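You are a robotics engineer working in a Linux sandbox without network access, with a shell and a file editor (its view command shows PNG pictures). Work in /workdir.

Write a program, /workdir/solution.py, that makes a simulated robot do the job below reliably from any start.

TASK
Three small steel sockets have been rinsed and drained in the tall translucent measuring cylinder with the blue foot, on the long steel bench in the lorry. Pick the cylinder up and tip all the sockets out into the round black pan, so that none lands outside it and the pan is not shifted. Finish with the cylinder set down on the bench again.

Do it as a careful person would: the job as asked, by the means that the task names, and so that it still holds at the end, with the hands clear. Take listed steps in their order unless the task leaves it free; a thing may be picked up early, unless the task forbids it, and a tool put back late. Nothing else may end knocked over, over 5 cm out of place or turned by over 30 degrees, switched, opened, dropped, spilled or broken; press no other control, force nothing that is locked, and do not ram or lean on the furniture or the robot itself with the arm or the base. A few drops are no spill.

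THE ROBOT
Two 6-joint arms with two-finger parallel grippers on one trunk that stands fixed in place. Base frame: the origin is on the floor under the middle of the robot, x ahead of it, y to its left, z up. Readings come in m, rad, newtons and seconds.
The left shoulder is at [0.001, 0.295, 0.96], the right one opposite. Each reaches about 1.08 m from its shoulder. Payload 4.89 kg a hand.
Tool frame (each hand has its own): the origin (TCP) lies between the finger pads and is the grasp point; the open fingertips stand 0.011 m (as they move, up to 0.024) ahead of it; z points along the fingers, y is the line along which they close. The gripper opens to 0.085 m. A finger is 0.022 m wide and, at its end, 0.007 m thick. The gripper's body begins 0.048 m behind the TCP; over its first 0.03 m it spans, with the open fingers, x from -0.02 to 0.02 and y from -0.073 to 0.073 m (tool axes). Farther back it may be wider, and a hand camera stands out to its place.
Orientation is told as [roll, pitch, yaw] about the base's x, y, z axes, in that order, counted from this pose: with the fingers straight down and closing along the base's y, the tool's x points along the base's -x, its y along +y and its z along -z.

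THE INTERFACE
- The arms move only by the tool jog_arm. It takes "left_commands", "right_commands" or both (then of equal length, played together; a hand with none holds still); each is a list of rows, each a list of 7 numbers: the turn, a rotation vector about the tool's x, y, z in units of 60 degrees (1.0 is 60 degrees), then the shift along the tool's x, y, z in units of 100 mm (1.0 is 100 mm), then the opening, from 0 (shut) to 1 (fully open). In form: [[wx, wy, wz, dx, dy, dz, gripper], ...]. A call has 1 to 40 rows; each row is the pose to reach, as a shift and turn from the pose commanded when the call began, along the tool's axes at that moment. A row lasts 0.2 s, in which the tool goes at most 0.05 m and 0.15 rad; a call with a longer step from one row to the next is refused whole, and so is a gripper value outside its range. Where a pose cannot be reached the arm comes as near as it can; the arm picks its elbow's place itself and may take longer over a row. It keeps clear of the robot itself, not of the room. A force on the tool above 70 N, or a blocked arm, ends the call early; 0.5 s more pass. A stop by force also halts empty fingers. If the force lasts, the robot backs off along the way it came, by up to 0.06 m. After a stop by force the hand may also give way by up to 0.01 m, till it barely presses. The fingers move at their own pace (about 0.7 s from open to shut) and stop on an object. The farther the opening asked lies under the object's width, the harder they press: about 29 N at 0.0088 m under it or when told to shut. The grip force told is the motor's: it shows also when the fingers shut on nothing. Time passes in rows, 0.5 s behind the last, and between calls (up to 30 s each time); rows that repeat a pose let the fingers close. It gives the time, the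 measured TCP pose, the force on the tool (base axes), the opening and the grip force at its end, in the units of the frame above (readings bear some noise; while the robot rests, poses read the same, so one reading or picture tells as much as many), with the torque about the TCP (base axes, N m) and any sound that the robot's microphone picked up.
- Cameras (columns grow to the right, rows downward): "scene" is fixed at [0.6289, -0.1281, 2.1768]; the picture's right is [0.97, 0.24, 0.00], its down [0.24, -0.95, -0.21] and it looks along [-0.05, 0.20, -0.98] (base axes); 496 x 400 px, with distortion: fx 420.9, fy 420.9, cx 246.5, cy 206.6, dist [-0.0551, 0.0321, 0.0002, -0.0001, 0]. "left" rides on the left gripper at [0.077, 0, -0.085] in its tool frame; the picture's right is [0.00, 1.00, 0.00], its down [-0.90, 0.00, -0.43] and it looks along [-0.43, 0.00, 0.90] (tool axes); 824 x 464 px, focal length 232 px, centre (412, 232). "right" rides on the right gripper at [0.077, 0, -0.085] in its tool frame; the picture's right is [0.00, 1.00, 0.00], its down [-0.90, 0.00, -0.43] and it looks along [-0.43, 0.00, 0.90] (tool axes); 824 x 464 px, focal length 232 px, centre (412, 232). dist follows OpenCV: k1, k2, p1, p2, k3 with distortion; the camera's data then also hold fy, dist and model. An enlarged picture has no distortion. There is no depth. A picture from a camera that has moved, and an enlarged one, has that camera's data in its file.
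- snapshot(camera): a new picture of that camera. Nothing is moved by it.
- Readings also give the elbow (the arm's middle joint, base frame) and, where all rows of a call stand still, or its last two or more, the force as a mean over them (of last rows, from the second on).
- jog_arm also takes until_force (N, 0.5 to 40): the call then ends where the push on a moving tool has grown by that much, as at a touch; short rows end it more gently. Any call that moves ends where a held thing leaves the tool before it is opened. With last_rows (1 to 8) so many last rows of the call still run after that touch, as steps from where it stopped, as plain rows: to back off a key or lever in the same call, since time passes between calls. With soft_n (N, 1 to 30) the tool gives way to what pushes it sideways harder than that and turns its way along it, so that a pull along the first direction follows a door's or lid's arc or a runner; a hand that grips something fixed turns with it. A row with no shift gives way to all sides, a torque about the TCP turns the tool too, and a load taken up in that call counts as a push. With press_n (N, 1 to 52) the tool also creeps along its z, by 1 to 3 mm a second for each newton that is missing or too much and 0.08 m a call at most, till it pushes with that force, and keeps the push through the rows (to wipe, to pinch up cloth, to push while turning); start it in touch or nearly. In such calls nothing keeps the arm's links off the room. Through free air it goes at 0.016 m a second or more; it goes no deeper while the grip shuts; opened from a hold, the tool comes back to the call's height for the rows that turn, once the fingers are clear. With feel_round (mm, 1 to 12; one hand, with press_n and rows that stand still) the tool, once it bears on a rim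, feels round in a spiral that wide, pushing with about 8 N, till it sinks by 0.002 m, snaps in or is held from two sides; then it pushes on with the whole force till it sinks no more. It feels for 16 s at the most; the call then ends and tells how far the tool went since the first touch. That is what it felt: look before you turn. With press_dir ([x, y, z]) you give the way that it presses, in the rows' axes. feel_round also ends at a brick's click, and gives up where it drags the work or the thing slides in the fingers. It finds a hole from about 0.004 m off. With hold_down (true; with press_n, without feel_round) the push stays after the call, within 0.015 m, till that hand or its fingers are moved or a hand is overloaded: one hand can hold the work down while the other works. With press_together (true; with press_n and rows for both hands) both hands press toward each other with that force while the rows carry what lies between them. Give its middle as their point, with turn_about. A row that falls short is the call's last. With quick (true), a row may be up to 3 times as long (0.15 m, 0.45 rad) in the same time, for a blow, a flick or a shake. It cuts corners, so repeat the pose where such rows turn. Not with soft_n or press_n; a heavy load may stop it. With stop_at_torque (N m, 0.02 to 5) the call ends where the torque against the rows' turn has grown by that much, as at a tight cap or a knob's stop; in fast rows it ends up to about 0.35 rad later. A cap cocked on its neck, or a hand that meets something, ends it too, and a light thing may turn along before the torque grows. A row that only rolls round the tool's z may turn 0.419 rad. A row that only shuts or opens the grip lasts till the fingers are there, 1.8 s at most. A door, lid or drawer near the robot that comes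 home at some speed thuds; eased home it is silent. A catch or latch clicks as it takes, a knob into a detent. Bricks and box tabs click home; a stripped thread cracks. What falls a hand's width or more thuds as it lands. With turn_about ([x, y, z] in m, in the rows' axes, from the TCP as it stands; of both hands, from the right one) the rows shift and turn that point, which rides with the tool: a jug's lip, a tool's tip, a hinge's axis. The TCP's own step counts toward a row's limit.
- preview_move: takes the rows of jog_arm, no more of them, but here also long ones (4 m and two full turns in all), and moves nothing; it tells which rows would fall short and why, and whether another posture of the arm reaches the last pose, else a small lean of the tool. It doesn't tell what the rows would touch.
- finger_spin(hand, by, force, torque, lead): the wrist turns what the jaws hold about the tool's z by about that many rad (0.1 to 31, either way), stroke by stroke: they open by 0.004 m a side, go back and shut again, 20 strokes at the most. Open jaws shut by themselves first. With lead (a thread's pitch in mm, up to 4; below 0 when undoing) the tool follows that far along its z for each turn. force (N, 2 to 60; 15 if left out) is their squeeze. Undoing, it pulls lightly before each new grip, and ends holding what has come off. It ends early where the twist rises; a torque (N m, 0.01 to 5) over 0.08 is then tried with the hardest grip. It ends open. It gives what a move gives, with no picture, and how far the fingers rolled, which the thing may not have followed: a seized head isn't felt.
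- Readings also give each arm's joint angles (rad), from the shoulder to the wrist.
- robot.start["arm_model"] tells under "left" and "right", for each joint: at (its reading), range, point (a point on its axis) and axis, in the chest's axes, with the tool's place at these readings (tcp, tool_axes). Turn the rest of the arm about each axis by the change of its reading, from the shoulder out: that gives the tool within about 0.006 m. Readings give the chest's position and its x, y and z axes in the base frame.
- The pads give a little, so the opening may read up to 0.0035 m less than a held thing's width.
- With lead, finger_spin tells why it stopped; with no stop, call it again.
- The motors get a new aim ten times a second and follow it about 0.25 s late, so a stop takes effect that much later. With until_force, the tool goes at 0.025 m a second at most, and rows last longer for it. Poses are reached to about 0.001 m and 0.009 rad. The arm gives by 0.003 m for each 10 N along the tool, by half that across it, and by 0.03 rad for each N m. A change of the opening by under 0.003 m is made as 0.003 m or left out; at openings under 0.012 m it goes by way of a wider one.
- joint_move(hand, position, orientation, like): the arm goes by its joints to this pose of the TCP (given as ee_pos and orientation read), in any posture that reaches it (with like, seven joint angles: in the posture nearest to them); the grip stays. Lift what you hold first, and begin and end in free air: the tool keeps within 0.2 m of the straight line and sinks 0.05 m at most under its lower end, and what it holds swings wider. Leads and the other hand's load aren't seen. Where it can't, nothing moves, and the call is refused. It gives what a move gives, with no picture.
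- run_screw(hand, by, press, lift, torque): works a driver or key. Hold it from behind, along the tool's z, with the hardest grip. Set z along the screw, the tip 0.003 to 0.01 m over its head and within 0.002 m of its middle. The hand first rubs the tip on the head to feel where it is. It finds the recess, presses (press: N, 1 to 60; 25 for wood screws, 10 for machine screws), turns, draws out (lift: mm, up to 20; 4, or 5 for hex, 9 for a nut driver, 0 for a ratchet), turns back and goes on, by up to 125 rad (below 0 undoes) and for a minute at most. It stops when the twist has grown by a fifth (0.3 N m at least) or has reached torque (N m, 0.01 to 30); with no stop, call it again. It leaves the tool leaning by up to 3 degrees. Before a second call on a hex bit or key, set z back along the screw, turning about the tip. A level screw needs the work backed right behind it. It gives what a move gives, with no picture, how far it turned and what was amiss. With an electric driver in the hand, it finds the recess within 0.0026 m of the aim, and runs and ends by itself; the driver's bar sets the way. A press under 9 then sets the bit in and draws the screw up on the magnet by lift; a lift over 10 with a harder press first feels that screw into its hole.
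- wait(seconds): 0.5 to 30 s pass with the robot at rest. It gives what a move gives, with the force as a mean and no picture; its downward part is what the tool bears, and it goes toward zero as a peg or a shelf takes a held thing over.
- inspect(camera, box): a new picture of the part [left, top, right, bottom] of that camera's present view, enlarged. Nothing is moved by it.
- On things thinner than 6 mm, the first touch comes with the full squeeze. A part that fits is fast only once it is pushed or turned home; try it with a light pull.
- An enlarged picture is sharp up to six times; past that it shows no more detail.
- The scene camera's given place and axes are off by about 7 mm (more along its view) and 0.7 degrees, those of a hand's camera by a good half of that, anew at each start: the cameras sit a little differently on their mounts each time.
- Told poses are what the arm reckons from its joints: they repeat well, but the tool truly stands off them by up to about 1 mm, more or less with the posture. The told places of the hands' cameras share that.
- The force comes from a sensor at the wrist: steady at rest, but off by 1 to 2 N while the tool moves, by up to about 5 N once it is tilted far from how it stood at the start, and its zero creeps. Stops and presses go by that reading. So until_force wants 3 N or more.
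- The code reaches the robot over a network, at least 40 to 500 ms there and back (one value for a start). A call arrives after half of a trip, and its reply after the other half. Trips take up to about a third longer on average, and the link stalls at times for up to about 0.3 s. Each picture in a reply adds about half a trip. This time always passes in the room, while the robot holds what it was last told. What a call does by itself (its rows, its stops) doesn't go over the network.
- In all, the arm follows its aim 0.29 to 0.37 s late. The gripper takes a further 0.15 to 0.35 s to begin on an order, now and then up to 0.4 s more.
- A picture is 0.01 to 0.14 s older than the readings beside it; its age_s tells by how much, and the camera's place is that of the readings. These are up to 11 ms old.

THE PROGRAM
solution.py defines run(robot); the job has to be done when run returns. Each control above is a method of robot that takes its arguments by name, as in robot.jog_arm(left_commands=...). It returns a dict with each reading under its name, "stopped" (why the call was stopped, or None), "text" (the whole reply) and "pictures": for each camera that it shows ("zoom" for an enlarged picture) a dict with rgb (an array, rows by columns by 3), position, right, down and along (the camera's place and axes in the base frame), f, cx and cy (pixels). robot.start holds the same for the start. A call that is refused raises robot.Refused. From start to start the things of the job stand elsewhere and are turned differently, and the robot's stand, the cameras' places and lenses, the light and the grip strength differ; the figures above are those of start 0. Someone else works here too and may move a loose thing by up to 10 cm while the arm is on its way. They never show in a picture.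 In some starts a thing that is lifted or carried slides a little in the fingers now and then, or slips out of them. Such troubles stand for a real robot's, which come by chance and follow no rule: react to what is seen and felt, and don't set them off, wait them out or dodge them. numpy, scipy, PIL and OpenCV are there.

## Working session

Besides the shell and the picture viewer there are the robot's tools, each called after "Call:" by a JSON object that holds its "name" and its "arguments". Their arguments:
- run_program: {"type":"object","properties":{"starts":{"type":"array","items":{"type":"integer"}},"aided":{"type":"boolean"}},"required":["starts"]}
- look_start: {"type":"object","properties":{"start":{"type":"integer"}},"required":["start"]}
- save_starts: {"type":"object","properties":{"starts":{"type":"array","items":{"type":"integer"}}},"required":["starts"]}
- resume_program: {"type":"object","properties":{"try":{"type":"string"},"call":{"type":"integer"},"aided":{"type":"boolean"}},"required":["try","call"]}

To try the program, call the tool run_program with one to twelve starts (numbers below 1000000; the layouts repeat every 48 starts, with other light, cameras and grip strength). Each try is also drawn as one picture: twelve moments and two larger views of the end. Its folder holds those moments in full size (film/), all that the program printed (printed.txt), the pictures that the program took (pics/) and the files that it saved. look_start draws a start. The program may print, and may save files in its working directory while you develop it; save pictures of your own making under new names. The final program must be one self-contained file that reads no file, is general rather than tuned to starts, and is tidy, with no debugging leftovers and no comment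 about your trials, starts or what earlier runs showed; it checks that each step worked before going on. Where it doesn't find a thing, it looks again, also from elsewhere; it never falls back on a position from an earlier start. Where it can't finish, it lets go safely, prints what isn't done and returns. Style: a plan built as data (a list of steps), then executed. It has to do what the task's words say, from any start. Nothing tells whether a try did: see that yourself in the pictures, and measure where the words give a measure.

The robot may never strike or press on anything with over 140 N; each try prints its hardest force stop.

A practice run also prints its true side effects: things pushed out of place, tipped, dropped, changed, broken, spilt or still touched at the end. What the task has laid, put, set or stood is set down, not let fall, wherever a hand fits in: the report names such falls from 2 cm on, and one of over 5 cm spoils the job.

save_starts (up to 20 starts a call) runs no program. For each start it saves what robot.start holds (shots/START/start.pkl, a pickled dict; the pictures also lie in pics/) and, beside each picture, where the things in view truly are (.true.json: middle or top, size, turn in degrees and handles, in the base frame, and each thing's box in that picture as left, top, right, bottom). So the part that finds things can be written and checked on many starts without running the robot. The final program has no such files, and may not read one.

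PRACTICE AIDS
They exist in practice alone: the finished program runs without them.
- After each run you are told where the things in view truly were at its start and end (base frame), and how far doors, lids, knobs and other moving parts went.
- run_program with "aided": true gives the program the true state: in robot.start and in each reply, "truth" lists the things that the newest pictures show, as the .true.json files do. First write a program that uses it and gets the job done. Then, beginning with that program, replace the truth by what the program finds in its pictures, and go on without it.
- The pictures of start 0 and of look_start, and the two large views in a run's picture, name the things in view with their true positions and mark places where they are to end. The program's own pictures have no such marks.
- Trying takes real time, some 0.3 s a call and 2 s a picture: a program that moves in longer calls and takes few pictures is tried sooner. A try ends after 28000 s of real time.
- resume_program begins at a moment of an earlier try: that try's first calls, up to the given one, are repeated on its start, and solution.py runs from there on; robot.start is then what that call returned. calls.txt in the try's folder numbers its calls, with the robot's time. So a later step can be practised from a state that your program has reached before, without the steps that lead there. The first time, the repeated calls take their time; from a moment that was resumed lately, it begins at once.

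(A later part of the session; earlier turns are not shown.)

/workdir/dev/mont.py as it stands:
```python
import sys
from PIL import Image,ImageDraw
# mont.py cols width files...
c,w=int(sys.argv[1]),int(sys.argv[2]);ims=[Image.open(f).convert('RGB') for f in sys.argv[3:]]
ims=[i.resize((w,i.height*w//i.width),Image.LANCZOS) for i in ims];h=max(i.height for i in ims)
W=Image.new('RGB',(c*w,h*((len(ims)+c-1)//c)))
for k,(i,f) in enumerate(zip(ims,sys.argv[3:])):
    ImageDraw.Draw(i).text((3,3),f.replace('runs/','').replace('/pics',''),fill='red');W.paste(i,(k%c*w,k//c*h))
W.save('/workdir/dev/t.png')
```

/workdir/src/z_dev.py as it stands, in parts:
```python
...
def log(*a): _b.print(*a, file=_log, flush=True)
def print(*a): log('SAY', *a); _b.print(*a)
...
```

Call:
{"name": "run_program", "arguments": {"starts": [200,201,202,203,204,205,206,207,208,209,210,211], "aided": true}}

```text
start 200: the program ran to its end; ended at 91 s after 55 calls; force stops 0; side effects: none; picture: runs/011_start200/film.png
truly, at the start (base frame, m): measuring cylinder middle [0.8, -0.265, 1.131], turned 180.0 degrees; drain pan middle [0.805, 0.074, 1.086], turned 50.0 degrees; 6 mm socket middle [0.809, -0.276, 1.069], turned 180.0 degrees; 7 mm socket middle [0.809, -0.254, 1.069], turned 180.0 degrees; 10 mm socket middle [0.787, -0.265, 1.069], turned 180.0 degrees
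truly, at the end (base frame, m): measuring cylinder middle [0.807, -0.26, 1.131], turned 180.0 degrees; drain pan middle [0.805, 0.074, 1.086], turned 50.0 degrees; 6 mm socket middle [0.827, 0.161, 1.061], turned -143.0 degrees; 7 mm socket middle [0.715, 0.065, 1.062], turned 50.0 degrees; 10 mm socket middle [0.788, 0.153, 1.064], turned 2.0 degrees
Done: the sockets lie in the pan and the cylinder stands on the bench.

start 201: the program ran to its end; ended at 103 s after 55 calls; force stops 0; side effects: none; picture: runs/011_start201/film.png
truly, at the start (base frame, m): measuring cylinder middle [0.8, -0.254, 1.131], turned 180.0 degrees; drain pan middle [0.894, 0.127, 1.086], turned 15.0 degrees; 6 mm socket middle [0.809, -0.265, 1.069], turned 180.0 degrees; 7 mm socket middle [0.809, -0.243, 1.069], turned 180.0 degrees; 10 mm socket middle [0.787, -0.254, 1.069], turned 180.0 degrees
truly, at the end (base frame, m): measuring cylinder middle [0.801, -0.25, 1.131], turned -180.0 degrees; drain pan middle [0.893, 0.127, 1.086], turned 15.0 degrees; 6 mm socket middle [0.866, 0.158, 1.062], turned -170.0 degrees; 7 mm socket middle [0.98, 0.13, 1.062], turned -57.0 degrees; 10 mm socket middle [0.834, 0.192, 1.064], turned 84.0 degrees
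Done: the sockets lie in the pan and the cylinder stands on the bench.

start 202: the program ran to its end; ended at 133 s after 83 calls; force stops 0; side effects: none; picture: runs/011_start202/film.png
truly, at the start (base frame, m): measuring cylinder middle [0.958, -0.151, 1.131], turned -180.0 degrees; drain pan middle [0.93, 0.21, 1.086], turned -7.0 degrees; 7 mm socket middle [0.967, -0.14, 1.069], turned -180.0 degrees; 10 mm socket middle [0.945, -0.151, 1.069], turned -180.0 degrees
truly, at the end (base frame, m): measuring cylinder middle [0.911, -0.035, 1.131], turned -175.0 degrees; drain pan middle [0.93, 0.211, 1.086], turned -7.0 degrees; 6 mm socket middle [0.996, 0.272, 1.061], turned 44.0 degrees; 7 mm socket middle [0.94, 0.295, 1.062], turned 7.0 degrees; 10 mm socket middle [0.915, 0.298, 1.064], turned -6.0 degrees
Done: the sockets lie in the pan and the cylinder stands on the bench.

start 203: the program ran to its end; ended at 157 s after 94 calls; force stops 0; side effects: none; picture: runs/011_start203/film.png
truly, at the start (base frame, m): measuring cylinder middle [0.8, -0.025, 1.131], turned 180.0 degrees; drain pan middle [0.729, 0.425, 1.086], turned 157.0 degrees; 6 mm socket middle [0.809, -0.036, 1.069], turned 180.0 degrees; 7 mm socket middle [0.809, -0.014, 1.069], turned 180.0 degrees; 10 mm socket middle [0.787, -0.025, 1.069], turned 180.0 degrees
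truly, at the end (base frame, m): measuring cylinder middle [0.724, 0.214, 1.131], turned -116.0 degrees; drain pan middle [0.729, 0.427, 1.086], turned 157.0 degrees; 6 mm socket middle [0.737, 0.517, 1.062], turned -82.0 degrees; 7 mm socket middle [0.732, 0.428, 1.062], turned 81.0 degrees; 10 mm socket middle [0.69, 0.502, 1.064], turned -169.0 degrees
truly, parts that move: vice jaw slides from 0 (shut) to 90 (open) mm: 0 at the start, 0 to 0 on the way, 0 at the end
Looking again, because the cylinder has slid in the fingers.
Done: the sockets lie in the pan and the cylinder stands on the bench.

start 204: the program ran to its end; ended at 129 s after 83 calls; force stops 0; side effects: none; picture: runs/011_start204/film.png
truly, at the start (base frame, m): measuring cylinder middle [0.956, -0.201, 1.131], turned 180.0 degrees; drain pan middle [0.986, 0.329, 1.086], turned 164.0 degrees; 6 mm socket middle [0.965, -0.212, 1.069], turned 180.0 degrees; 7 mm socket middle [0.965, -0.19, 1.069], turned 180.0 degrees; 10 mm socket middle [0.943, -0.201, 1.069], turned 180.0 degrees
truly, at the end (base frame, m): measuring cylinder middle [0.936, -0.029, 1.131], turned -170.0 degrees; drain pan middle [0.987, 0.332, 1.086], turned 164.0 degrees; 6 mm socket middle [1.035, 0.393, 1.062], turned -110.0 degrees; 7 mm socket middle [1.002, 0.396, 1.062], turned 34.0 degrees; 10 mm socket middle [0.947, 0.391, 1.064], turned 8.0 degrees
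Done: the sockets lie in the pan and the cylinder stands on the bench.

start 205: the program ran to its end; ended at 103 s after 55 calls; force stops 0; side effects: none; picture: runs/011_start205/film.png
truly, at the start (base frame, m): measuring cylinder middle [0.8, -0.235, 1.131], turned 180.0 degrees; drain pan middle [0.917, -0.007, 1.086], turned -49.0 degrees; 6 mm socket middle [0.809, -0.246, 1.069], turned 180.0 degrees; 7 mm socket middle [0.809, -0.224, 1.069], turned 180.0 degrees; 10 mm socket middle [0.787, -0.235, 1.069], turned 180.0 degrees
truly, at the end (base frame, m): measuring cylinder middle [0.804, -0.222, 1.131], turned -179.0 degrees; drain pan middle [0.915, -0.002, 1.086], turned -48.0 degrees; 6 mm socket middle [0.886, 0.067, 1.062], turned -74.0 degrees; 7 mm socket middle [0.939, 0.052, 1.062], turned -86.0 degrees; 10 mm socket middle [0.871, 0.045, 1.064], turned 87.0 degrees
Done: the sockets lie in the pan and the cylinder stands on the bench.

start 206: the program ran to its end; ended at 88 s after 55 calls; force stops 0; side effects: none; picture: runs/011_start206/film.png
truly, at the start (base frame, m): measuring cylinder middle [0.976, -0.201, 1.131], turned 180.0 degrees; drain pan middle [0.828, 0.22, 1.086], turned 63.0 degrees; 6 mm socket middle [0.985, -0.212, 1.069], turned 180.0 degrees; 7 mm socket middle [0.985, -0.19, 1.069], turned 180.0 degrees; 10 mm socket middle [0.963, -0.201, 1.069], turned 180.0 degrees
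truly, at the end (base frame, m): measuring cylinder middle [0.97, -0.2, 1.131], turned -180.0 degrees; drain pan middle [0.828, 0.22, 1.086], turned 63.0 degrees; 6 mm socket middle [0.799, 0.141, 1.062], turned -73.0 degrees; 7 mm socket middle [0.799, 0.28, 1.062], turned 43.0 degrees; 10 mm socket middle [0.81, 0.31, 1.064], turned 98.0 degrees
Done: the sockets lie in the pan and the cylinder stands on the bench.

start 207: the program ran to its end; ended at 157 s after 108 calls; force stops 0; side effects: none; picture: runs/011_start207/film.png
truly, at the start (base frame, m): measuring cylinder middle [0.706, -0.251, 1.131], turned -180.0 degrees; drain pan middle [0.943, 0.067, 1.086], turned -44.0 degrees; 7 mm socket middle [0.715, -0.24, 1.069], turned -180.0 degrees; 10 mm socket middle [0.693, -0.251, 1.069], turned -180.0 degrees
truly, at the end (base frame, m): measuring cylinder middle [0.704, -0.244, 1.131], turned 167.0 degrees; drain pan middle [0.944, 0.071, 1.086], turned -45.0 degrees; 6 mm socket middle [0.992, 0.144, 1.069], turned 109.0 degrees; 7 mm socket middle [0.968, 0.116, 1.062], turned 162.0 degrees; 10 mm socket middle [0.964, 0.157, 1.069], turned 124.0 degrees; vice handle middle [0.595, 0.7, 1.084], turned to 0.0 degrees (shut 0.0, open 5400.0); vice jaw middle [0.76, 0.7, 1.132], slid to 0.0 (shut 0.0, open 0.09)
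truly, parts that move: vice handle turns from 0 (shut) to 5400 (open) degrees: 0 at the start, 0 to 0 on the way, 0 at the end; vice jaw slides from 0 (shut) to 90 (open) mm: 0 at the start, 0 to 0 on the way, 0 at the end
Giving up, because tipping the cylinder again brought no more sockets into view.
Not done: 1 of 3 sockets were seen in the pan.

start 208: the program ran to its end; ended at 134 s after 93 calls; force stops 0; side effects: none; picture: runs/011_start208/film.png
truly, at the start (base frame, m): measuring cylinder middle [0.75, -0.331, 1.131], turned 180.0 degrees; drain pan middle [0.727, 0.113, 1.086], turned -36.0 degrees; 6 mm socket middle [0.759, -0.342, 1.069], turned 180.0 degrees; 10 mm socket middle [0.737, -0.331, 1.069], turned 180.0 degrees
truly, at the end (base frame, m): measuring cylinder middle [0.767, -0.09, 1.131], turned -145.0 degrees; drain pan middle [0.727, 0.114, 1.086], turned -36.0 degrees; 6 mm socket middle [0.741, 0.185, 1.062], turned 173.0 degrees; 7 mm socket middle [0.723, 0.192, 1.062], turned 169.0 degrees; 10 mm socket middle [0.702, 0.187, 1.069], turned -180.0 degrees
Looking again, because the cylinder has slid in the fingers.
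Done: the sockets lie in the pan and the cylinder stands on the bench.

start 209: the program ran to its end; ended at 104 s after 55 calls; force stops 0; side effects: none; picture: runs/011_start209/film.png
truly, at the start (base frame, m): measuring cylinder middle [0.853, -0.201, 1.131], turned 180.0 degrees; drain pan middle [0.762, 0.257, 1.086], turned -127.0 degrees; 7 mm socket middle [0.862, -0.19, 1.069], turned 180.0 degrees; 10 mm socket middle [0.84, -0.201, 1.069], turned 180.0 degrees
truly, at the end (base frame, m): measuring cylinder middle [0.869, -0.215, 1.131], turned -180.0 degrees; drain pan middle [0.757, 0.262, 1.086], turned -128.0 degrees; 6 mm socket middle [0.696, 0.338, 1.069], turned -116.0 degrees; 7 mm socket middle [0.756, 0.332, 1.062], turned -45.0 degrees; 10 mm socket middle [0.713, 0.267, 1.064], turned -81.0 degrees
Done: the sockets lie in the pan and the cylinder stands on the bench.

start 210: the program ran to its end; ended at 105 s after 55 calls; force stops 0; side effects: none; picture: runs/011_start210/film.png
truly, at the start (base frame, m): measuring cylinder middle [0.75, -0.275, 1.131], turned 180.0 degrees; drain pan middle [0.889, 0.044, 1.086], turned 10.0 degrees; 6 mm socket middle [0.759, -0.286, 1.069], turned 180.0 degrees; 10 mm socket middle [0.737, -0.275, 1.069], turned 180.0 degrees
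truly, at the end (base frame, m): measuring cylinder middle [0.74, -0.257, 1.131], turned -179.0 degrees; drain pan middle [0.889, 0.044, 1.086], turned 10.0 degrees; 6 mm socket middle [0.893, 0.103, 1.062], turned 99.0 degrees; 7 mm socket middle [0.979, 0.046, 1.062], turned 142.0 degrees; 10 mm socket middle [0.861, 0.118, 1.069], turned 168.0 degrees
Done: the sockets lie in the pan and the cylinder stands on the bench.

start 211: the program ran to its end; ended at 133 s after 91 calls; force stops 0; side effects: none; picture: runs/011_start211/film.png
truly, at the start (base frame, m): measuring cylinder middle [0.852, -0.151, 1.131], turned -180.0 degrees; drain pan middle [0.846, 0.183, 1.086], turned -106.0 degrees; 6 mm socket middle [0.861, -0.162, 1.069], turned 180.0 degrees; 7 mm socket middle [0.861, -0.14, 1.069], turned -180.0 degrees; 10 mm socket middle [0.839, -0.151, 1.069], turned -180.0 degrees
truly, at the end (base frame, m): measuring cylinder middle [0.854, -0.153, 1.131], turned 178.0 degrees; drain pan middle [0.846, 0.183, 1.086], turned -106.0 degrees; 6 mm socket middle [0.825, 0.266, 1.062], turned 144.0 degrees; 7 mm socket middle [0.764, 0.209, 1.062], turned -119.0 degrees; 10 mm socket middle [0.783, 0.219, 1.064], turned -122.0 degrees
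Looking again, because the cylinder has slid in the fingers.
Done: the sockets lie in the pan and the cylinder stands on the bench.
```

```bash
cd /workdir && python3 dev/rep.py 011; for s in 209 205; do sed -n '/STEP tip/,/STEP set_down/p' runs/011_start$s/log.txt | grep -v -e search -e find_ -e '   pic' | cut -c1-330; done
```

```text
011_start200 88.7 ['step 5,2 raw 6 err 1 pan 3'] off 3 [343, 346, 356, 362] [3]
011_start201 100.0 ['step 2,1 raw 2 err 1 pan 2'] off 2 [462, 462, 478, 498] [3]
011_start202 131.8 ['step 2,1 raw 3 err 0 pan 4', 'step 2,1 raw 3 err 2 pan 4'] off 3 [409, 409, 311, 320, 327, 341] [3]
011_start203 153.9 ['step 3,1 raw 5 err 2 pan 9', 'step 2,2 raw 5 err 1 pan 6'] off 41 [487, 492, 58, 324, 479, 538, 287] [0, 0, 3] SAY Looking again, because the cylinder has slid in the fingers.
011_start204 128.0 ['step 3,0 raw 7 err 1 pan 5', 'step 4,1 raw 11 err 1 pan 5'] off 3 [220, 217, 276, 298, 318, 327] [3]
011_start205 100.1 ['step 2,1 raw 5 err 1 pan 2'] off 3 [490, 488, 489, 501] [3]
011_start206 86.5 ['step 3,1 raw 5 err 1 pan 4'] off 2 [399, 407, 423, 425] [3]
011_start207 155.4 ['step 2,2 raw 2 err 2 pan 2', 'step 1,2 raw 2 err 1 pan 5'] off 43 [458, 449, 515, 443, 511, 515, 552, 468] [1, 1] SAY Giving up, because tipping the cylinder again brought no more sockets into view. SAY Not done: 1 of 3 sockets were seen in the pan.
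011_start208 132.0 ['step 0,1 raw 0 err 1 pan 8', 'step 1,0 raw 1 err 1 pan 4'] off 52 [431, 422, 26, 459, 458, 472, 487] [0, 3] SAY Looking again, because the cylinder has slid in the fingers.
011_start209 100.8 ['step 4,1 raw 5 err 1 pan 1'] off 3 [360, 354, 251, 331] [3]
011_start210 102.0 ['step 2,1 raw 3 err 1 pan 3'] off 2 [361, 354, 382, 404] [3]
011_start211 131.5 ['step 4,2 raw 7 err 1 pan 10', 'step 3,1 raw 6 err 1 pan 9'] off 42 [233, 1, 282, 285, 289, 315] [0, 3] SAY Looking again, because the cylinder has slid in the fingers.
STEP tip right
47.8 jog_arm right [0.837, 0.0711, 1.1741] w 0.0592 35.5 F [0.2, -0.8, -1.9] [0.05, 0.05, 0.1] None []
       {'cylinder': ([0.838, 0.072, 1.172], 0), 'pan': ([0.762, 0.257, 1.086], 0), '6': ([0.85, 0.066, 1.11], 0), '7': ([0.842, 0.086, 1.11], 0), '10': ([0.826, 0.068, 1.11], 0)}
    foot_in_view 251
54.4 jog_arm right [0.796, 0.1453, 1.2001] w 0.0592 35.6 F [0.7, -1.7, -1.9] [0.11, 0.06, 0.25] None []
       {'cylinder': ([0.798, 0.144, 1.199], 70), 'pan': ([0.762, 0.257, 1.086], 0), '6': ([0.832, 0.098, 1.174], 70), '7': ([0.832, 0.103, 1.162], 70), '10': ([0.818, 0.095, 1.163], 70)}
58.6 jog_arm right [0.7886, 0.1577, 1.2023] w 0.0592 35.6 F [-0.2, -0.3, -2.1] [0.14, 0.05, 0.0] None []
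       {'cylinder': ([0.791, 0.157, 1.203], 95), 'pan': ([0.762, 0.257, 1.086], 0), '6': ([0.827, 0.106, 1.204], 95), '7': ([0.83, 0.106, 1.191], 95), '10': ([0.816, 0.098, 1.192], 95)}
67.1 jog_arm right [0.7757, 0.1827, 1.2197] w 0.0592 36.2 F [0.6, -0.7, -1.7] [0.11, 0.0, 0.12] None []
       {'cylinder': ([0.778, 0.182, 1.222], 125), 'pan': ([0.757, 0.262, 1.086], 0), '6': ([0.696, 0.338, 1.069], 180), '7': ([0.756, 0.332, 1.062], 90), '10': ([0.713, 0.267, 1.064], 90)}
70.3 jog_arm right [0.7624, 0.2054, 1.2309] w 0.0592 35.9 F [0.3, -0.5, -1.5] [0.11, -0.02, 0.06] None []
       {'cylinder': ([0.764, 0.205, 1.233], 145), 'pan': ([0.757, 0.262, 1.086], 0), '6': ([0.696, 0.338, 1.069], 180), '7': ([0.756, 0.332, 1.062], 90), '10': ([0.713, 0.267, 1.064], 90)}
72.6 wait right [0.7623, 0.2054, 1.2309] w 0.0592 35.8 F [0.5, -0.8, -1.2] [0.09, 0.01, 0.1] None []
       {'cylinder': ([0.764, 0.205, 1.233], 145), 'pan': ([0.757, 0.262, 1.086], 0), '6': ([0.696, 0.338, 1.069], 180), '7': ([0.756, 0.332, 1.062], 90), '10': ([0.713, 0.267, 1.064], 90)}
80.4 jog_arm right [0.8374, 0.0716, 1.174] w 0.0592 35.5 F [0.2, -0.7, -1.2] [0.08, 0.04, 0.09] None []
       {'cylinder': ([0.839, 0.073, 1.172], 0), 'pan': ([0.757, 0.262, 1.086], 0), '6': ([0.696, 0.338, 1.069], 180), '7': ([0.756, 0.332, 1.062], 90), '10': ([0.713, 0.267, 1.064], 90)}
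    foot_in_view 331
  END tip [ 0.85225002 -0.20185369] [0.7625 0.2575] [-0.015   0.0145]
STEP set_down right [ 0.867 -0.216]
STEP tip right
47.7 jog_arm right [0.9544, -0.2042, 1.1723] w 0.0592 37.5 F [-1.7, 2.6, -1.5] [0.05, -0.16, -0.29] None []
       {'cylinder': ([0.955, -0.203, 1.17], 0), 'pan': ([0.917, -0.007, 1.086], 0), '6': ([0.965, -0.214, 1.108], 0), '7': ([0.963, -0.192, 1.108], 0), '10': ([0.942, -0.204, 1.108], 0)}
    foot_in_view 489
54.4 jog_arm right [0.9371, -0.1219, 1.2006] w 0.0592 37.2 F [-2.1, 2.1, -2.1] [0.12, -0.23, -0.21] None []
       {'cylinder': ([0.938, -0.123, 1.2], 70), 'pan': ([0.917, -0.007, 1.086], 0), '6': ([0.954, -0.178, 1.174], 70), '7': ([0.956, -0.173, 1.162], 70), '10': ([0.94, -0.177, 1.164], 70)}
58.7 jog_arm right [0.9358, -0.1078, 1.2027] w 0.0592 38.2 F [-2.2, 2.9, -1.8] [0.12, -0.2, -0.34] None []
       {'cylinder': ([0.937, -0.109, 1.203], 95), 'pan': ([0.917, -0.007, 1.086], 0), '6': ([0.951, -0.17, 1.203], 95), '7': ([0.956, -0.17, 1.191], 95), '10': ([0.94, -0.173, 1.193], 95)}
67.4 jog_arm right [0.9305, -0.0793, 1.2196] w 0.0592 37.3 F [-1.9, 2.1, -1.7] [0.09, -0.31, -0.21] None ['heard: thud']
       {'cylinder': ([0.931, -0.08, 1.222], 125), 'pan': ([0.915, -0.002, 1.086], 0), '6': ([0.886, 0.067, 1.062], 90), '7': ([0.939, 0.052, 1.062], 90), '10': ([0.871, 0.045, 1.064], 90)}
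71.0 jog_arm right [0.9251, -0.0532, 1.2312] w 0.0592 37.2 F [-2.5, 2.6, -0.2] [0.04, -0.1, -0.31] None []
       {'cylinder': ([0.926, -0.054, 1.234], 145), 'pan': ([0.915, -0.002, 1.086], 0), '6': ([0.886, 0.067, 1.062], 90), '7': ([0.939, 0.052, 1.062], 90), '10': ([0.871, 0.045, 1.064], 90)}
73.3 wait right [0.9252, -0.0533, 1.2312] w 0.0592 37.8 F [-2.6, 2.4, -0.2] [0.05, -0.1, -0.27] None []
       {'cylinder': ([0.926, -0.054, 1.235], 145), 'pan': ([0.915, -0.002, 1.086], 0), '6': ([0.886, 0.067, 1.062], 90), '7': ([0.939, 0.052, 1.062], 90), '10': ([0.871, 0.045, 1.064], 90)}
81.1 jog_arm right [0.9535, -0.2045, 1.1741] w 0.0592 37.6 F [-1.7, 2.5, -1.0] [0.05, -0.2, -0.26] None []
       {'cylinder': ([0.954, -0.203, 1.171], 1), 'pan': ([0.915, -0.002, 1.086], 0), '6': ([0.886, 0.067, 1.062], 90), '7': ([0.939, 0.052, 1.062], 90), '10': ([0.871, 0.045, 1.064], 90)}
    foot_in_view 501
  END tip [ 0.799951   -0.23608637] [ 0.917 -0.009] [-0.0035 -0.013 ]
STEP set_down right [ 0.8035 -0.223 ]
```

```bash
cd /workdir && for s in 207; do sed -n '/STEP pick_up/,$p' runs/011_start$s/log.txt | grep -v -e search -e find_pan -e find_foot -e find_vice -e '   pic' -e range_ | cut -c1-215; done; ls runs/011_start207/pics/*zoom.png; python3 dev/mont.py 3 496 runs/011_start207/pics/*zoom.png
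```

```text
STEP pick_up left
35.1 jog_arm left [0.7065, -0.2523, 1.1327] w 0.0597 34.9 F [-1.4, -0.9, -1.3] [-0.17, -0.27, 0.24] None []
       {'cylinder': ([0.705, -0.252, 1.131], 0), 'pan': ([0.943, 0.067, 1.086], 0), '6': ([0.714, -0.263, 1.069], 0), '7': ([0.714, -0.241, 1.069], 0), '10': ([0.692, -0.252, 1.069], 0)}
    foot_in_view 458
37.2 jog_arm left [0.7064, -0.2521, 1.1732] w 0.0597 34.5 F [-1.1, -0.9, -3.1] [-0.17, -0.27, 0.19] None []
       {'cylinder': ([0.705, -0.252, 1.171], 0), 'pan': ([0.943, 0.067, 1.086], 0), '6': ([0.714, -0.263, 1.109], 0), '7': ([0.714, -0.241, 1.109], 0), '10': ([0.692, -0.252, 1.109], 0)}
    foot_in_view 449
  END pick_up [ 0.70624625 -0.25249877] [0.945 0.068] [ 0.0035 -0.0115]
STEP tip left
41.0 jog_arm left [0.8718, -0.1171, 1.1724] w 0.0597 34.1 F [-1.0, -1.1, -3.0] [-0.09, -0.32, 0.23] None []
       {'cylinder': ([0.87, -0.117, 1.171], 0), 'pan': ([0.943, 0.067, 1.086], 0), '6': ([0.882, -0.125, 1.109], 0), '7': ([0.875, -0.104, 1.109], 0), '10': ([0.857, -0.121, 1.109], 0)}
    foot_in_view 515
46.0 jog_arm left [0.9028, -0.0389, 1.2008] w 0.0597 34.7 F [-1.0, -1.4, -3.1] [-0.04, -0.36, 0.27] None []
       {'cylinder': ([0.901, -0.04, 1.2], 70), 'pan': ([0.943, 0.067, 1.086], 0), '6': ([0.893, -0.093, 1.164], 70), '7': ([0.882, -0.087, 1.16], 70), '10': ([0.869, -0.085, 1.167], 70)}
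49.2 jog_arm left [0.9077, -0.0248, 1.2027] w 0.0592 34.3 F [-0.6, -1.1, -2.8] [-0.01, -0.31, 0.2] None []
       {'cylinder': ([0.905, -0.025, 1.202], 95), 'pan': ([0.943, 0.067, 1.086], 0), '6': ([0.894, -0.089, 1.193], 95), '7': ([0.883, -0.085, 1.188], 95), '10': ([0.87, -0.079, 1.196], 95)}
56.9 jog_arm left [0.9186, 0.0011, 1.2194] w 0.0592 34.1 F [-1.2, -1.0, -2.9] [-0.1, -0.4, 0.19] None ['heard: thud']
       {'cylinder': ([0.916, 0.001, 1.219], 125), 'pan': ([0.944, 0.071, 1.086], 0), '6': ([0.992, 0.144, 1.069], 180), '7': ([0.968, 0.116, 1.062], 90), '10': ([0.964, 0.157, 1.069], 180)}
59.5 jog_arm left [0.9284, 0.0265, 1.2313] w 0.0592 34.2 F [-1.0, -0.9, -2.3] [-0.08, -0.32, 0.18] None []
       {'cylinder': ([0.926, 0.026, 1.231], 145), 'pan': ([0.944, 0.071, 1.086], 0), '6': ([0.992, 0.144, 1.069], 180), '7': ([0.968, 0.116, 1.062], 90), '10': ([0.964, 0.157, 1.069], 180)}
61.2 wait left [0.9285, 0.0264, 1.2312] w 0.0592 33.9 F [-0.6, -0.9, -2.7] [-0.1, -0.38, 0.17] None []
       {'cylinder': ([0.926, 0.026, 1.231], 145), 'pan': ([0.944, 0.071, 1.086], 0), '6': ([0.992, 0.144, 1.069], 180), '7': ([0.968, 0.116, 1.062], 90), '10': ([0.964, 0.157, 1.069], 180)}
68.1 jog_arm left [0.8721, -0.1174, 1.1723] w 0.0592 33.4 F [-0.9, -1.1, -2.8] [-0.11, -0.39, 0.24] None []
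       {'cylinder': ([0.869, -0.117, 1.17], 1), 'pan': ([0.944, 0.071, 1.086], 0), '6': ([0.992, 0.144, 1.069], 180), '7': ([0.968, 0.116, 1.062], 90), '10': ([0.964, 0.157, 1.069], 180)}
    foot_in_view 443
  END tip [ 0.70624625 -0.25249877] [0.945 0.068] [ 0.0035 -0.0115]
STEP set_down left [ 0.703 -0.241]
71.7 jog_arm left [0.7027, -0.2399, 1.1725] w 0.0592 34.0 F [-0.9, -0.5, -2.0] [-0.13, -0.23, 0.15] None []
       {'cylinder': ([0.7, -0.239, 1.171], 1), 'pan': ([0.944, 0.071, 1.086], 0), '6': ([0.992, 0.144, 1.069], 180), '7': ([0.968, 0.116, 1.062], 90), '10': ([0.964, 0.157, 1.069], 180)}
75.3 jog_arm left [0.703, -0.2407, 1.1331] w 0.0592 33.4 F [-1.0, -0.9, -0.1] [-0.13, -0.13, 0.21] stopped in row 15 (left hand): the force on the tool changed by as much as was asked; the commanded pose now lies on
       {'cylinder': ([0.7, -0.239, 1.131], 0), 'pan': ([0.944, 0.071, 1.086], 0), '6': ([0.992, 0.144, 1.069], 180), '7': ([0.968, 0.116, 1.062], 90), '10': ([0.964, 0.157, 1.069], 180)}
77.1 jog_arm left [0.703, -0.2407, 1.1331] w 0.0853 0.0 F [-0.9, -0.6, -0.9] [-0.14, -0.21, 0.17] None []
  END set_down [ 0.703  -0.2407] [0.945 0.068] [ 0.0035 -0.0115]
STEP withdraw left
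79.1 jog_arm left [0.6478, -0.197, 1.1332] w 0.0853 0.3 F [-1.3, -1.2, -1.3] [-0.15, -0.25, 0.26] None []
81.4 jog_arm left [0.6475, -0.1974, 1.3008] w 0.0853 0.1 F [-0.9, -0.5, -1.7] [-0.2, -0.3, 0.13] None []
86.4 jog_arm left [0.5914, 0.3556, 1.3144] w 0.0853 0.0 F [0.0, -0.8, -2.1] [0.03, -0.44, 0.16] None []
  END withdraw [ 0.703  -0.2407] [0.945 0.068] [ 0.0035 -0.0115]
STEP survey
    find_sockets [[0.0248, 0.0528]]
  END survey [ 0.7005 -0.241 ] [0.947 0.073] [ 0.0035 -0.0115]
89.8 jog_arm left [0.5907, 0.3551, 1.3134] w 0.0853 0.1 F [0.0, -0.9, -2.0] [0.03, -0.43, 0.18] None []
STEP approach left
95.1 jog_arm left [0.574, -0.2255, 1.3004] w 0.0853 0.1 F [-0.2, -0.6, -1.8] [0.0, -0.37, 0.14] None []
97.1 jog_arm left [0.5709, -0.2254, 1.1952] w 0.0853 0.1 F [-0.7, -0.8, -1.1] [-0.01, -0.29, 0.17] None []
99.7 jog_arm left [0.5989, -0.1598, 1.1946] w 0.0853 0.1 F [-1.4, -1.2, -1.7] [-0.2, -0.31, 0.27] None []
102.7 jog_arm left [0.6461, -0.1962, 1.1331] w 0.0853 0.1 F [-1.8, -0.6, -1.2] [-0.16, -0.23, 0.24] None []
105.1 jog_arm left [0.7, -0.2399, 1.1329] w 0.0853 0.1 F [-1.7, -0.7, -0.9] [-0.13, -0.21, 0.24] None []
  END approach [ 0.70038617 -0.23959296] [0.947  0.0745] [ 0.0035 -0.01  ]
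STEP pick_up left
106.8 jog_arm left [0.7, -0.2399, 1.1331] w 0.0592 34.3 F [-1.9, -0.5, -0.9] [-0.13, -0.21, 0.22] None []
       {'cylinder': ([0.7, -0.241, 1.131], 0), 'pan': ([0.944, 0.071, 1.086], 0), '6': ([0.992, 0.144, 1.069], 180), '7': ([0.968, 0.116, 1.062], 90), '10': ([0.964, 0.157, 1.069], 180)}
    foot_in_view 511
108.9 jog_arm left [0.7, -0.2397, 1.1725] w 0.0592 34.6 F [-1.3, -0.9, -2.6] [-0.21, -0.31, 0.21] None []
       {'cylinder': ([0.7, -0.24, 1.17], 0), 'pan': ([0.944, 0.071, 1.086], 0), '6': ([0.992, 0.144, 1.069], 180), '7': ([0.968, 0.116, 1.062], 90), '10': ([0.964, 0.157, 1.069], 180)}
    foot_in_view 515
  END pick_up [ 0.70038617 -0.23959296] [0.947  0.0745] [ 0.0035 -0.01  ]
STEP tip left
112.6 jog_arm left [0.8742, -0.1101, 1.1728] w 0.0592 35.4 F [-1.2, -0.7, -2.8] [-0.13, -0.39, 0.19] None []
       {'cylinder': ([0.875, -0.111, 1.171], 0), 'pan': ([0.944, 0.071, 1.086], 0), '6': ([0.992, 0.144, 1.069], 180), '7': ([0.968, 0.116, 1.062], 90), '10': ([0.964, 0.157, 1.069], 180)}
    foot_in_view 552
117.7 jog_arm left [0.9061, -0.0332, 1.2] w 0.0592 33.3 F [-1.1, -0.8, -2.7] [-0.09, -0.38, 0.2] None []
       {'cylinder': ([0.905, -0.035, 1.199], 70), 'pan': ([0.944, 0.071, 1.086], 0), '6': ([0.992, 0.144, 1.069], 180), '7': ([0.968, 0.116, 1.062], 90), '10': ([0.964, 0.157, 1.069], 180)}
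120.8 jog_arm left [0.9107, -0.0181, 1.2025] w 0.0592 33.8 F [-1.0, -1.3, -2.6] [-0.07, -0.36, 0.25] None []
       {'cylinder': ([0.909, -0.02, 1.202], 95), 'pan': ([0.944, 0.071, 1.086], 0), '6': ([0.992, 0.144, 1.069], 180), '7': ([0.968, 0.116, 1.062], 90), '10': ([0.964, 0.157, 1.069], 180)}
128.6 jog_arm left [0.9207, 0.0072, 1.2201] w 0.0592 34.1 F [-1.3, -1.1, -1.9] [-0.05, -0.26, 0.22] None []
       {'cylinder': ([0.92, 0.006, 1.22], 125), 'pan': ([0.944, 0.071, 1.086], 0), '6': ([0.992, 0.144, 1.069], 180), '7': ([0.968, 0.116, 1.062], 90), '10': ([0.964, 0.157, 1.069], 180)}
131.1 jog_arm left [0.9312, 0.0326, 1.2304] w 0.0589 33.0 F [-0.8, -1.0, -1.9] [-0.05, -0.27, 0.2] None []
       {'cylinder': ([0.93, 0.032, 1.231], 145), 'pan': ([0.944, 0.071, 1.086], 0), '6': ([0.992, 0.144, 1.069], 180), '7': ([0.968, 0.116, 1.062], 90), '10': ([0.964, 0.157, 1.069], 180)}
132.8 wait left [0.9311, 0.0325, 1.2303] w 0.0589 32.6 F [-0.8, -1.0, -2.1] [-0.05, -0.29, 0.19] None []
       {'cylinder': ([0.93, 0.032, 1.231], 145), 'pan': ([0.944, 0.071, 1.086], 0), '6': ([0.992, 0.144, 1.069], 180), '7': ([0.968, 0.116, 1.062], 90), '10': ([0.964, 0.157, 1.069], 180)}
139.8 jog_arm left [0.8744, -0.111, 1.1734] w 0.0589 32.9 F [-1.0, -0.9, -2.4] [-0.09, -0.33, 0.2] None []
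       {'cylinder': ([0.873, -0.111, 1.171], 1), 'pan': ([0.944, 0.071, 1.086], 0), '6': ([0.992, 0.144, 1.069], 180), '7': ([0.968, 0.116, 1.062], 90), '10': ([0.964, 0.157, 1.069], 180)}
    foot_in_view 468
  END tip [ 0.70038617 -0.23959296] [0.947  0.0745] [ 0.0035 -0.01  ]
STEP set_down left [ 0.7005 -0.241 ]
143.3 jog_arm left [0.7002, -0.2404, 1.1738] w 0.0583 31.7 F [-0.7, 0.1, 0.7] [-0.19, -0.28, 0.19] None []
       {'cylinder': ([0.704, -0.244, 1.131], 0), 'pan': ([0.944, 0.071, 1.086], 0), '6': ([0.992, 0.144, 1.069], 180), '7': ([0.968, 0.116, 1.062], 90), '10': ([0.964, 0.157, 1.069], 180)}
144.5 jog_arm left [0.7001, -0.2403, 1.1738] w 0.0583 31.7 F [-0.9, -0.6, -0.2] [-0.21, -0.25, 0.17] stopped in row 3 (left hand): the force on the tool changed by as much as was asked; the commanded pose now lies o
       {'cylinder': ([0.704, -0.244, 1.131], 0), 'pan': ([0.944, 0.071, 1.086], 0), '6': ([0.992, 0.144, 1.069], 180), '7': ([0.968, 0.116, 1.062], 90), '10': ([0.964, 0.157, 1.069], 180)}
146.2 jog_arm left [0.7001, -0.2403, 1.1738] w 0.0853 0.1 F [-1.2, -1.0, -1.7] [-0.18, -0.3, 0.22] None []
  END set_down [ 0.7001 -0.2403] [0.947  0.0745] [ 0.0035 -0.01  ]
STEP withdraw left
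148.3 jog_arm left [0.6449, -0.1963, 1.1741] w 0.0853 0.1 F [-1.0, -1.0, -0.9] [-0.12, -0.22, 0.21] None []
150.3 jog_arm left [0.6456, -0.1964, 1.3009] w 0.0853 0.0 F [-1.5, -0.5, -1.6] [-0.19, -0.28, 0.17] None []
155.4 jog_arm left [0.5923, 0.3555, 1.3122] w 0.0853 0.0 F [-0.3, -0.6, -2.0] [0.03, -0.41, 0.14] None []
  END withdraw [ 0.7001 -0.2403] [0.947  0.0745] [ 0.0035 -0.01  ]
STEP survey
    find_sockets [[0.0248, 0.0528]]
  END survey [ 0.7045 -0.245 ] [0.947  0.0745] [ 0.0035 -0.01  ]
SAY Giving up, because tipping the cylinder again brought no more sockets into view.
SAY Not done: 1 of 3 sockets were seen in the pan.
runs/011_start207/pics/062_zoom.png
runs/011_start207/pics/117_zoom.png
```

View /workdir/dev/t.png

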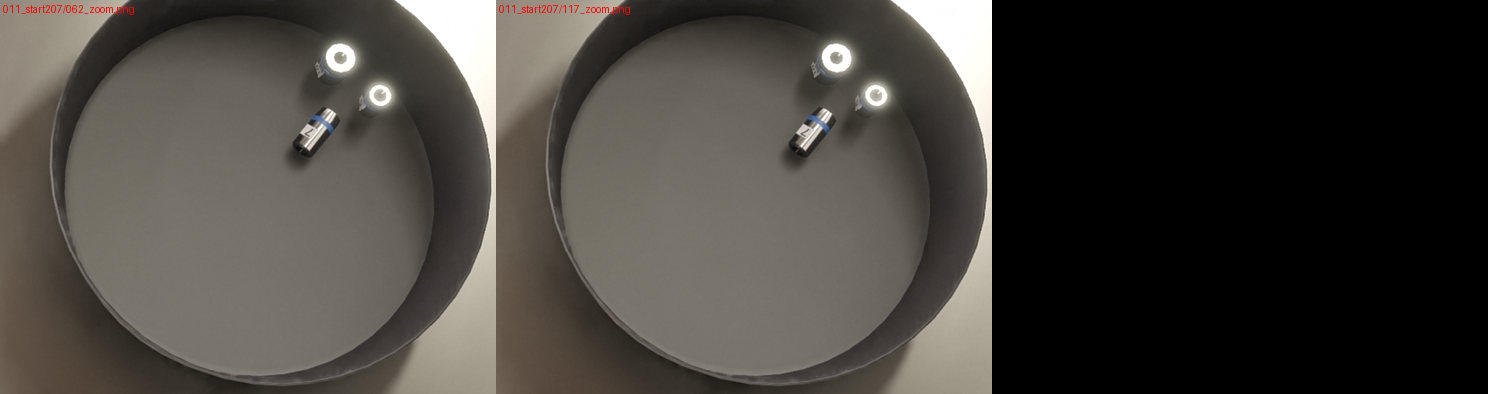

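```bash
cd /workdir && cat > dev/shift.py <<'EOF'
import sys,glob,re,numpy as np
for r in sorted(sum((glob.glob(f'runs/{a}*') for a in sys.argv[1:]),[])):
    try:L=open(r+'/log.txt').read().split('\n')
    except: continue
    T=[eval(l) for l in L if l.strip().startswith("{'cyl")]
    T=[t for t in T if 'pan' in t]
    s=[t for t in T if t['cylinder'][1]>=120]
    if not s: continue
    c,tl=s[0]['cylinder'];a=np.radians(tl);lip=c[2]+.08*np.cos(a)-.03*np.sin(a)-1.051
    p0,p1=np.array(T[0]['pan'][0]),np.array(T[-1]['pan'][0])
    so=[(np.round((np.array(T[-1][k][0][:2])-p1[:2])*1e3).astype(int).tolist(),T[-1][k][1]) for k in('6','7','10') if k in T[-1]]
    print(r[5:],tl,'lip',round(lip*1e3),'shift',np.round((p1-p0)[:2]*1e3),so)
EOF
python3 dev/shift.py 009 010 011
```

```text
009_start12 129 lip 80 shift [0. 0.] [([10, 90], 90), ([-17, 63], 90), ([-49, 55], 90)]
009_start14 130 lip 95 shift [-1.  1.] [([-45, 55], 90), ([-61, 24], 90)]
009_start21 130 lip 95 shift [0. 1.] [([7, 63], 90), ([67, 47], 90), ([42, 43], 90)]
009_start26 130 lip 101 shift [0. 0.] [([31, 66], 90), ([10, 56], 90), ([12, 82], 90)]
009_start4 130 lip 101 shift [0. 0.] [([53, 51], 90), ([43, 72], 90), ([9, 89], 90)]
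009_start7 130 lip 100 shift [0. 0.] [([-18, 90], 90), ([85, -34], 90), ([-63, 69], 90)]
010_start101 127 lip 61 shift [0. 0.] [([39, 71], 90), ([20, 72], 90), ([-44, 61], 90)]
010_start102 127 lip 65 shift [0. 0.] [([-7, 87], 90), ([50, 68], 90), ([-30, 85], 90)]
010_start105 130 lip 97 shift [-1.  1.] [([-72, 16], 90), ([-6, 88], 90), ([-21, 63], 90)]
010_start106 129 lip 84 shift [0. 1.] [([50, 78], 90), ([13, 78], 90), ([-53, 21], 90)]
010_start107 127 lip 66 shift [0. 1.] [([31, 77], 90), ([13, 80], 90), ([-87, 13], 90)]
010_start109 131 lip 100 shift [0. 0.] [([21, 0], 90), ([50, 70], 90), ([-26, 56], 90)]
010_start111 130 lip 99 shift [0. 0.] [([60, 49], 90), ([43, 79], 90), ([-4, 68], 90)]
010_start112 127 lip 66 shift [0. 1.] [([-5, 60], 90), ([-20, 39], 90), ([-48, 49], 90)]
010_start113 130 lip 100 shift [-1.  1.] [([-92, 28], 90), ([-53, 60], 90), ([-22, 80], 90)]
010_start116 126 lip 88 shift [0. 1.] [([-22, 41], 90), ([-46, 36], 90), ([-64, 47], 90)]
011_start200 125 lip 101 shift [0. 0.] [([22, 87], 90), ([-90, -9], 90), ([-17, 79], 90)]
011_start201 125 lip 95 shift [-1.  0.] [([-27, 31], 90), ([87, 3], 90), ([-59, 65], 90)]
011_start202 125 lip 101 shift [0. 1.] [([66, 61], 90), ([10, 84], 90), ([-15, 87], 90)]
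011_start203 125 lip 98 shift [0. 2.] [([8, 90], 90), ([3, 1], 90), ([-39, 75], 90)]
011_start204 125 lip 101 shift [1. 3.] [([48, 61], 90), ([15, 64], 90), ([-40, 59], 90)]
011_start205 125 lip 101 shift [-2.  5.] [([-29, 69], 90), ([24, 54], 90), ([-44, 47], 90)]
011_start206 125 lip 94 shift [0. 0.] [([-29, -79], 90), ([-29, 60], 90), ([-18, 90], 90)]
011_start207 125 lip 98 shift [1. 4.] [([48, 73], 180), ([24, 45], 90), ([20, 86], 180)]
011_start208 125 lip 99 shift [0. 1.] [([14, 71], 90), ([-4, 78], 90), ([-25, 73], 180)]
011_start209 125 lip 101 shift [-5.  5.] [([-61, 76], 180), ([-1, 70], 90), ([-44, 5], 90)]
011_start210 125 lip 100 shift [0. 0.] [([4, 59], 90), ([90, 2], 90), ([-28, 74], 180)]
011_start211 125 lip 97 shift [0. 0.] [([-21, 83], 90), ([-82, 26], 90), ([-63, 36], 90)]
```

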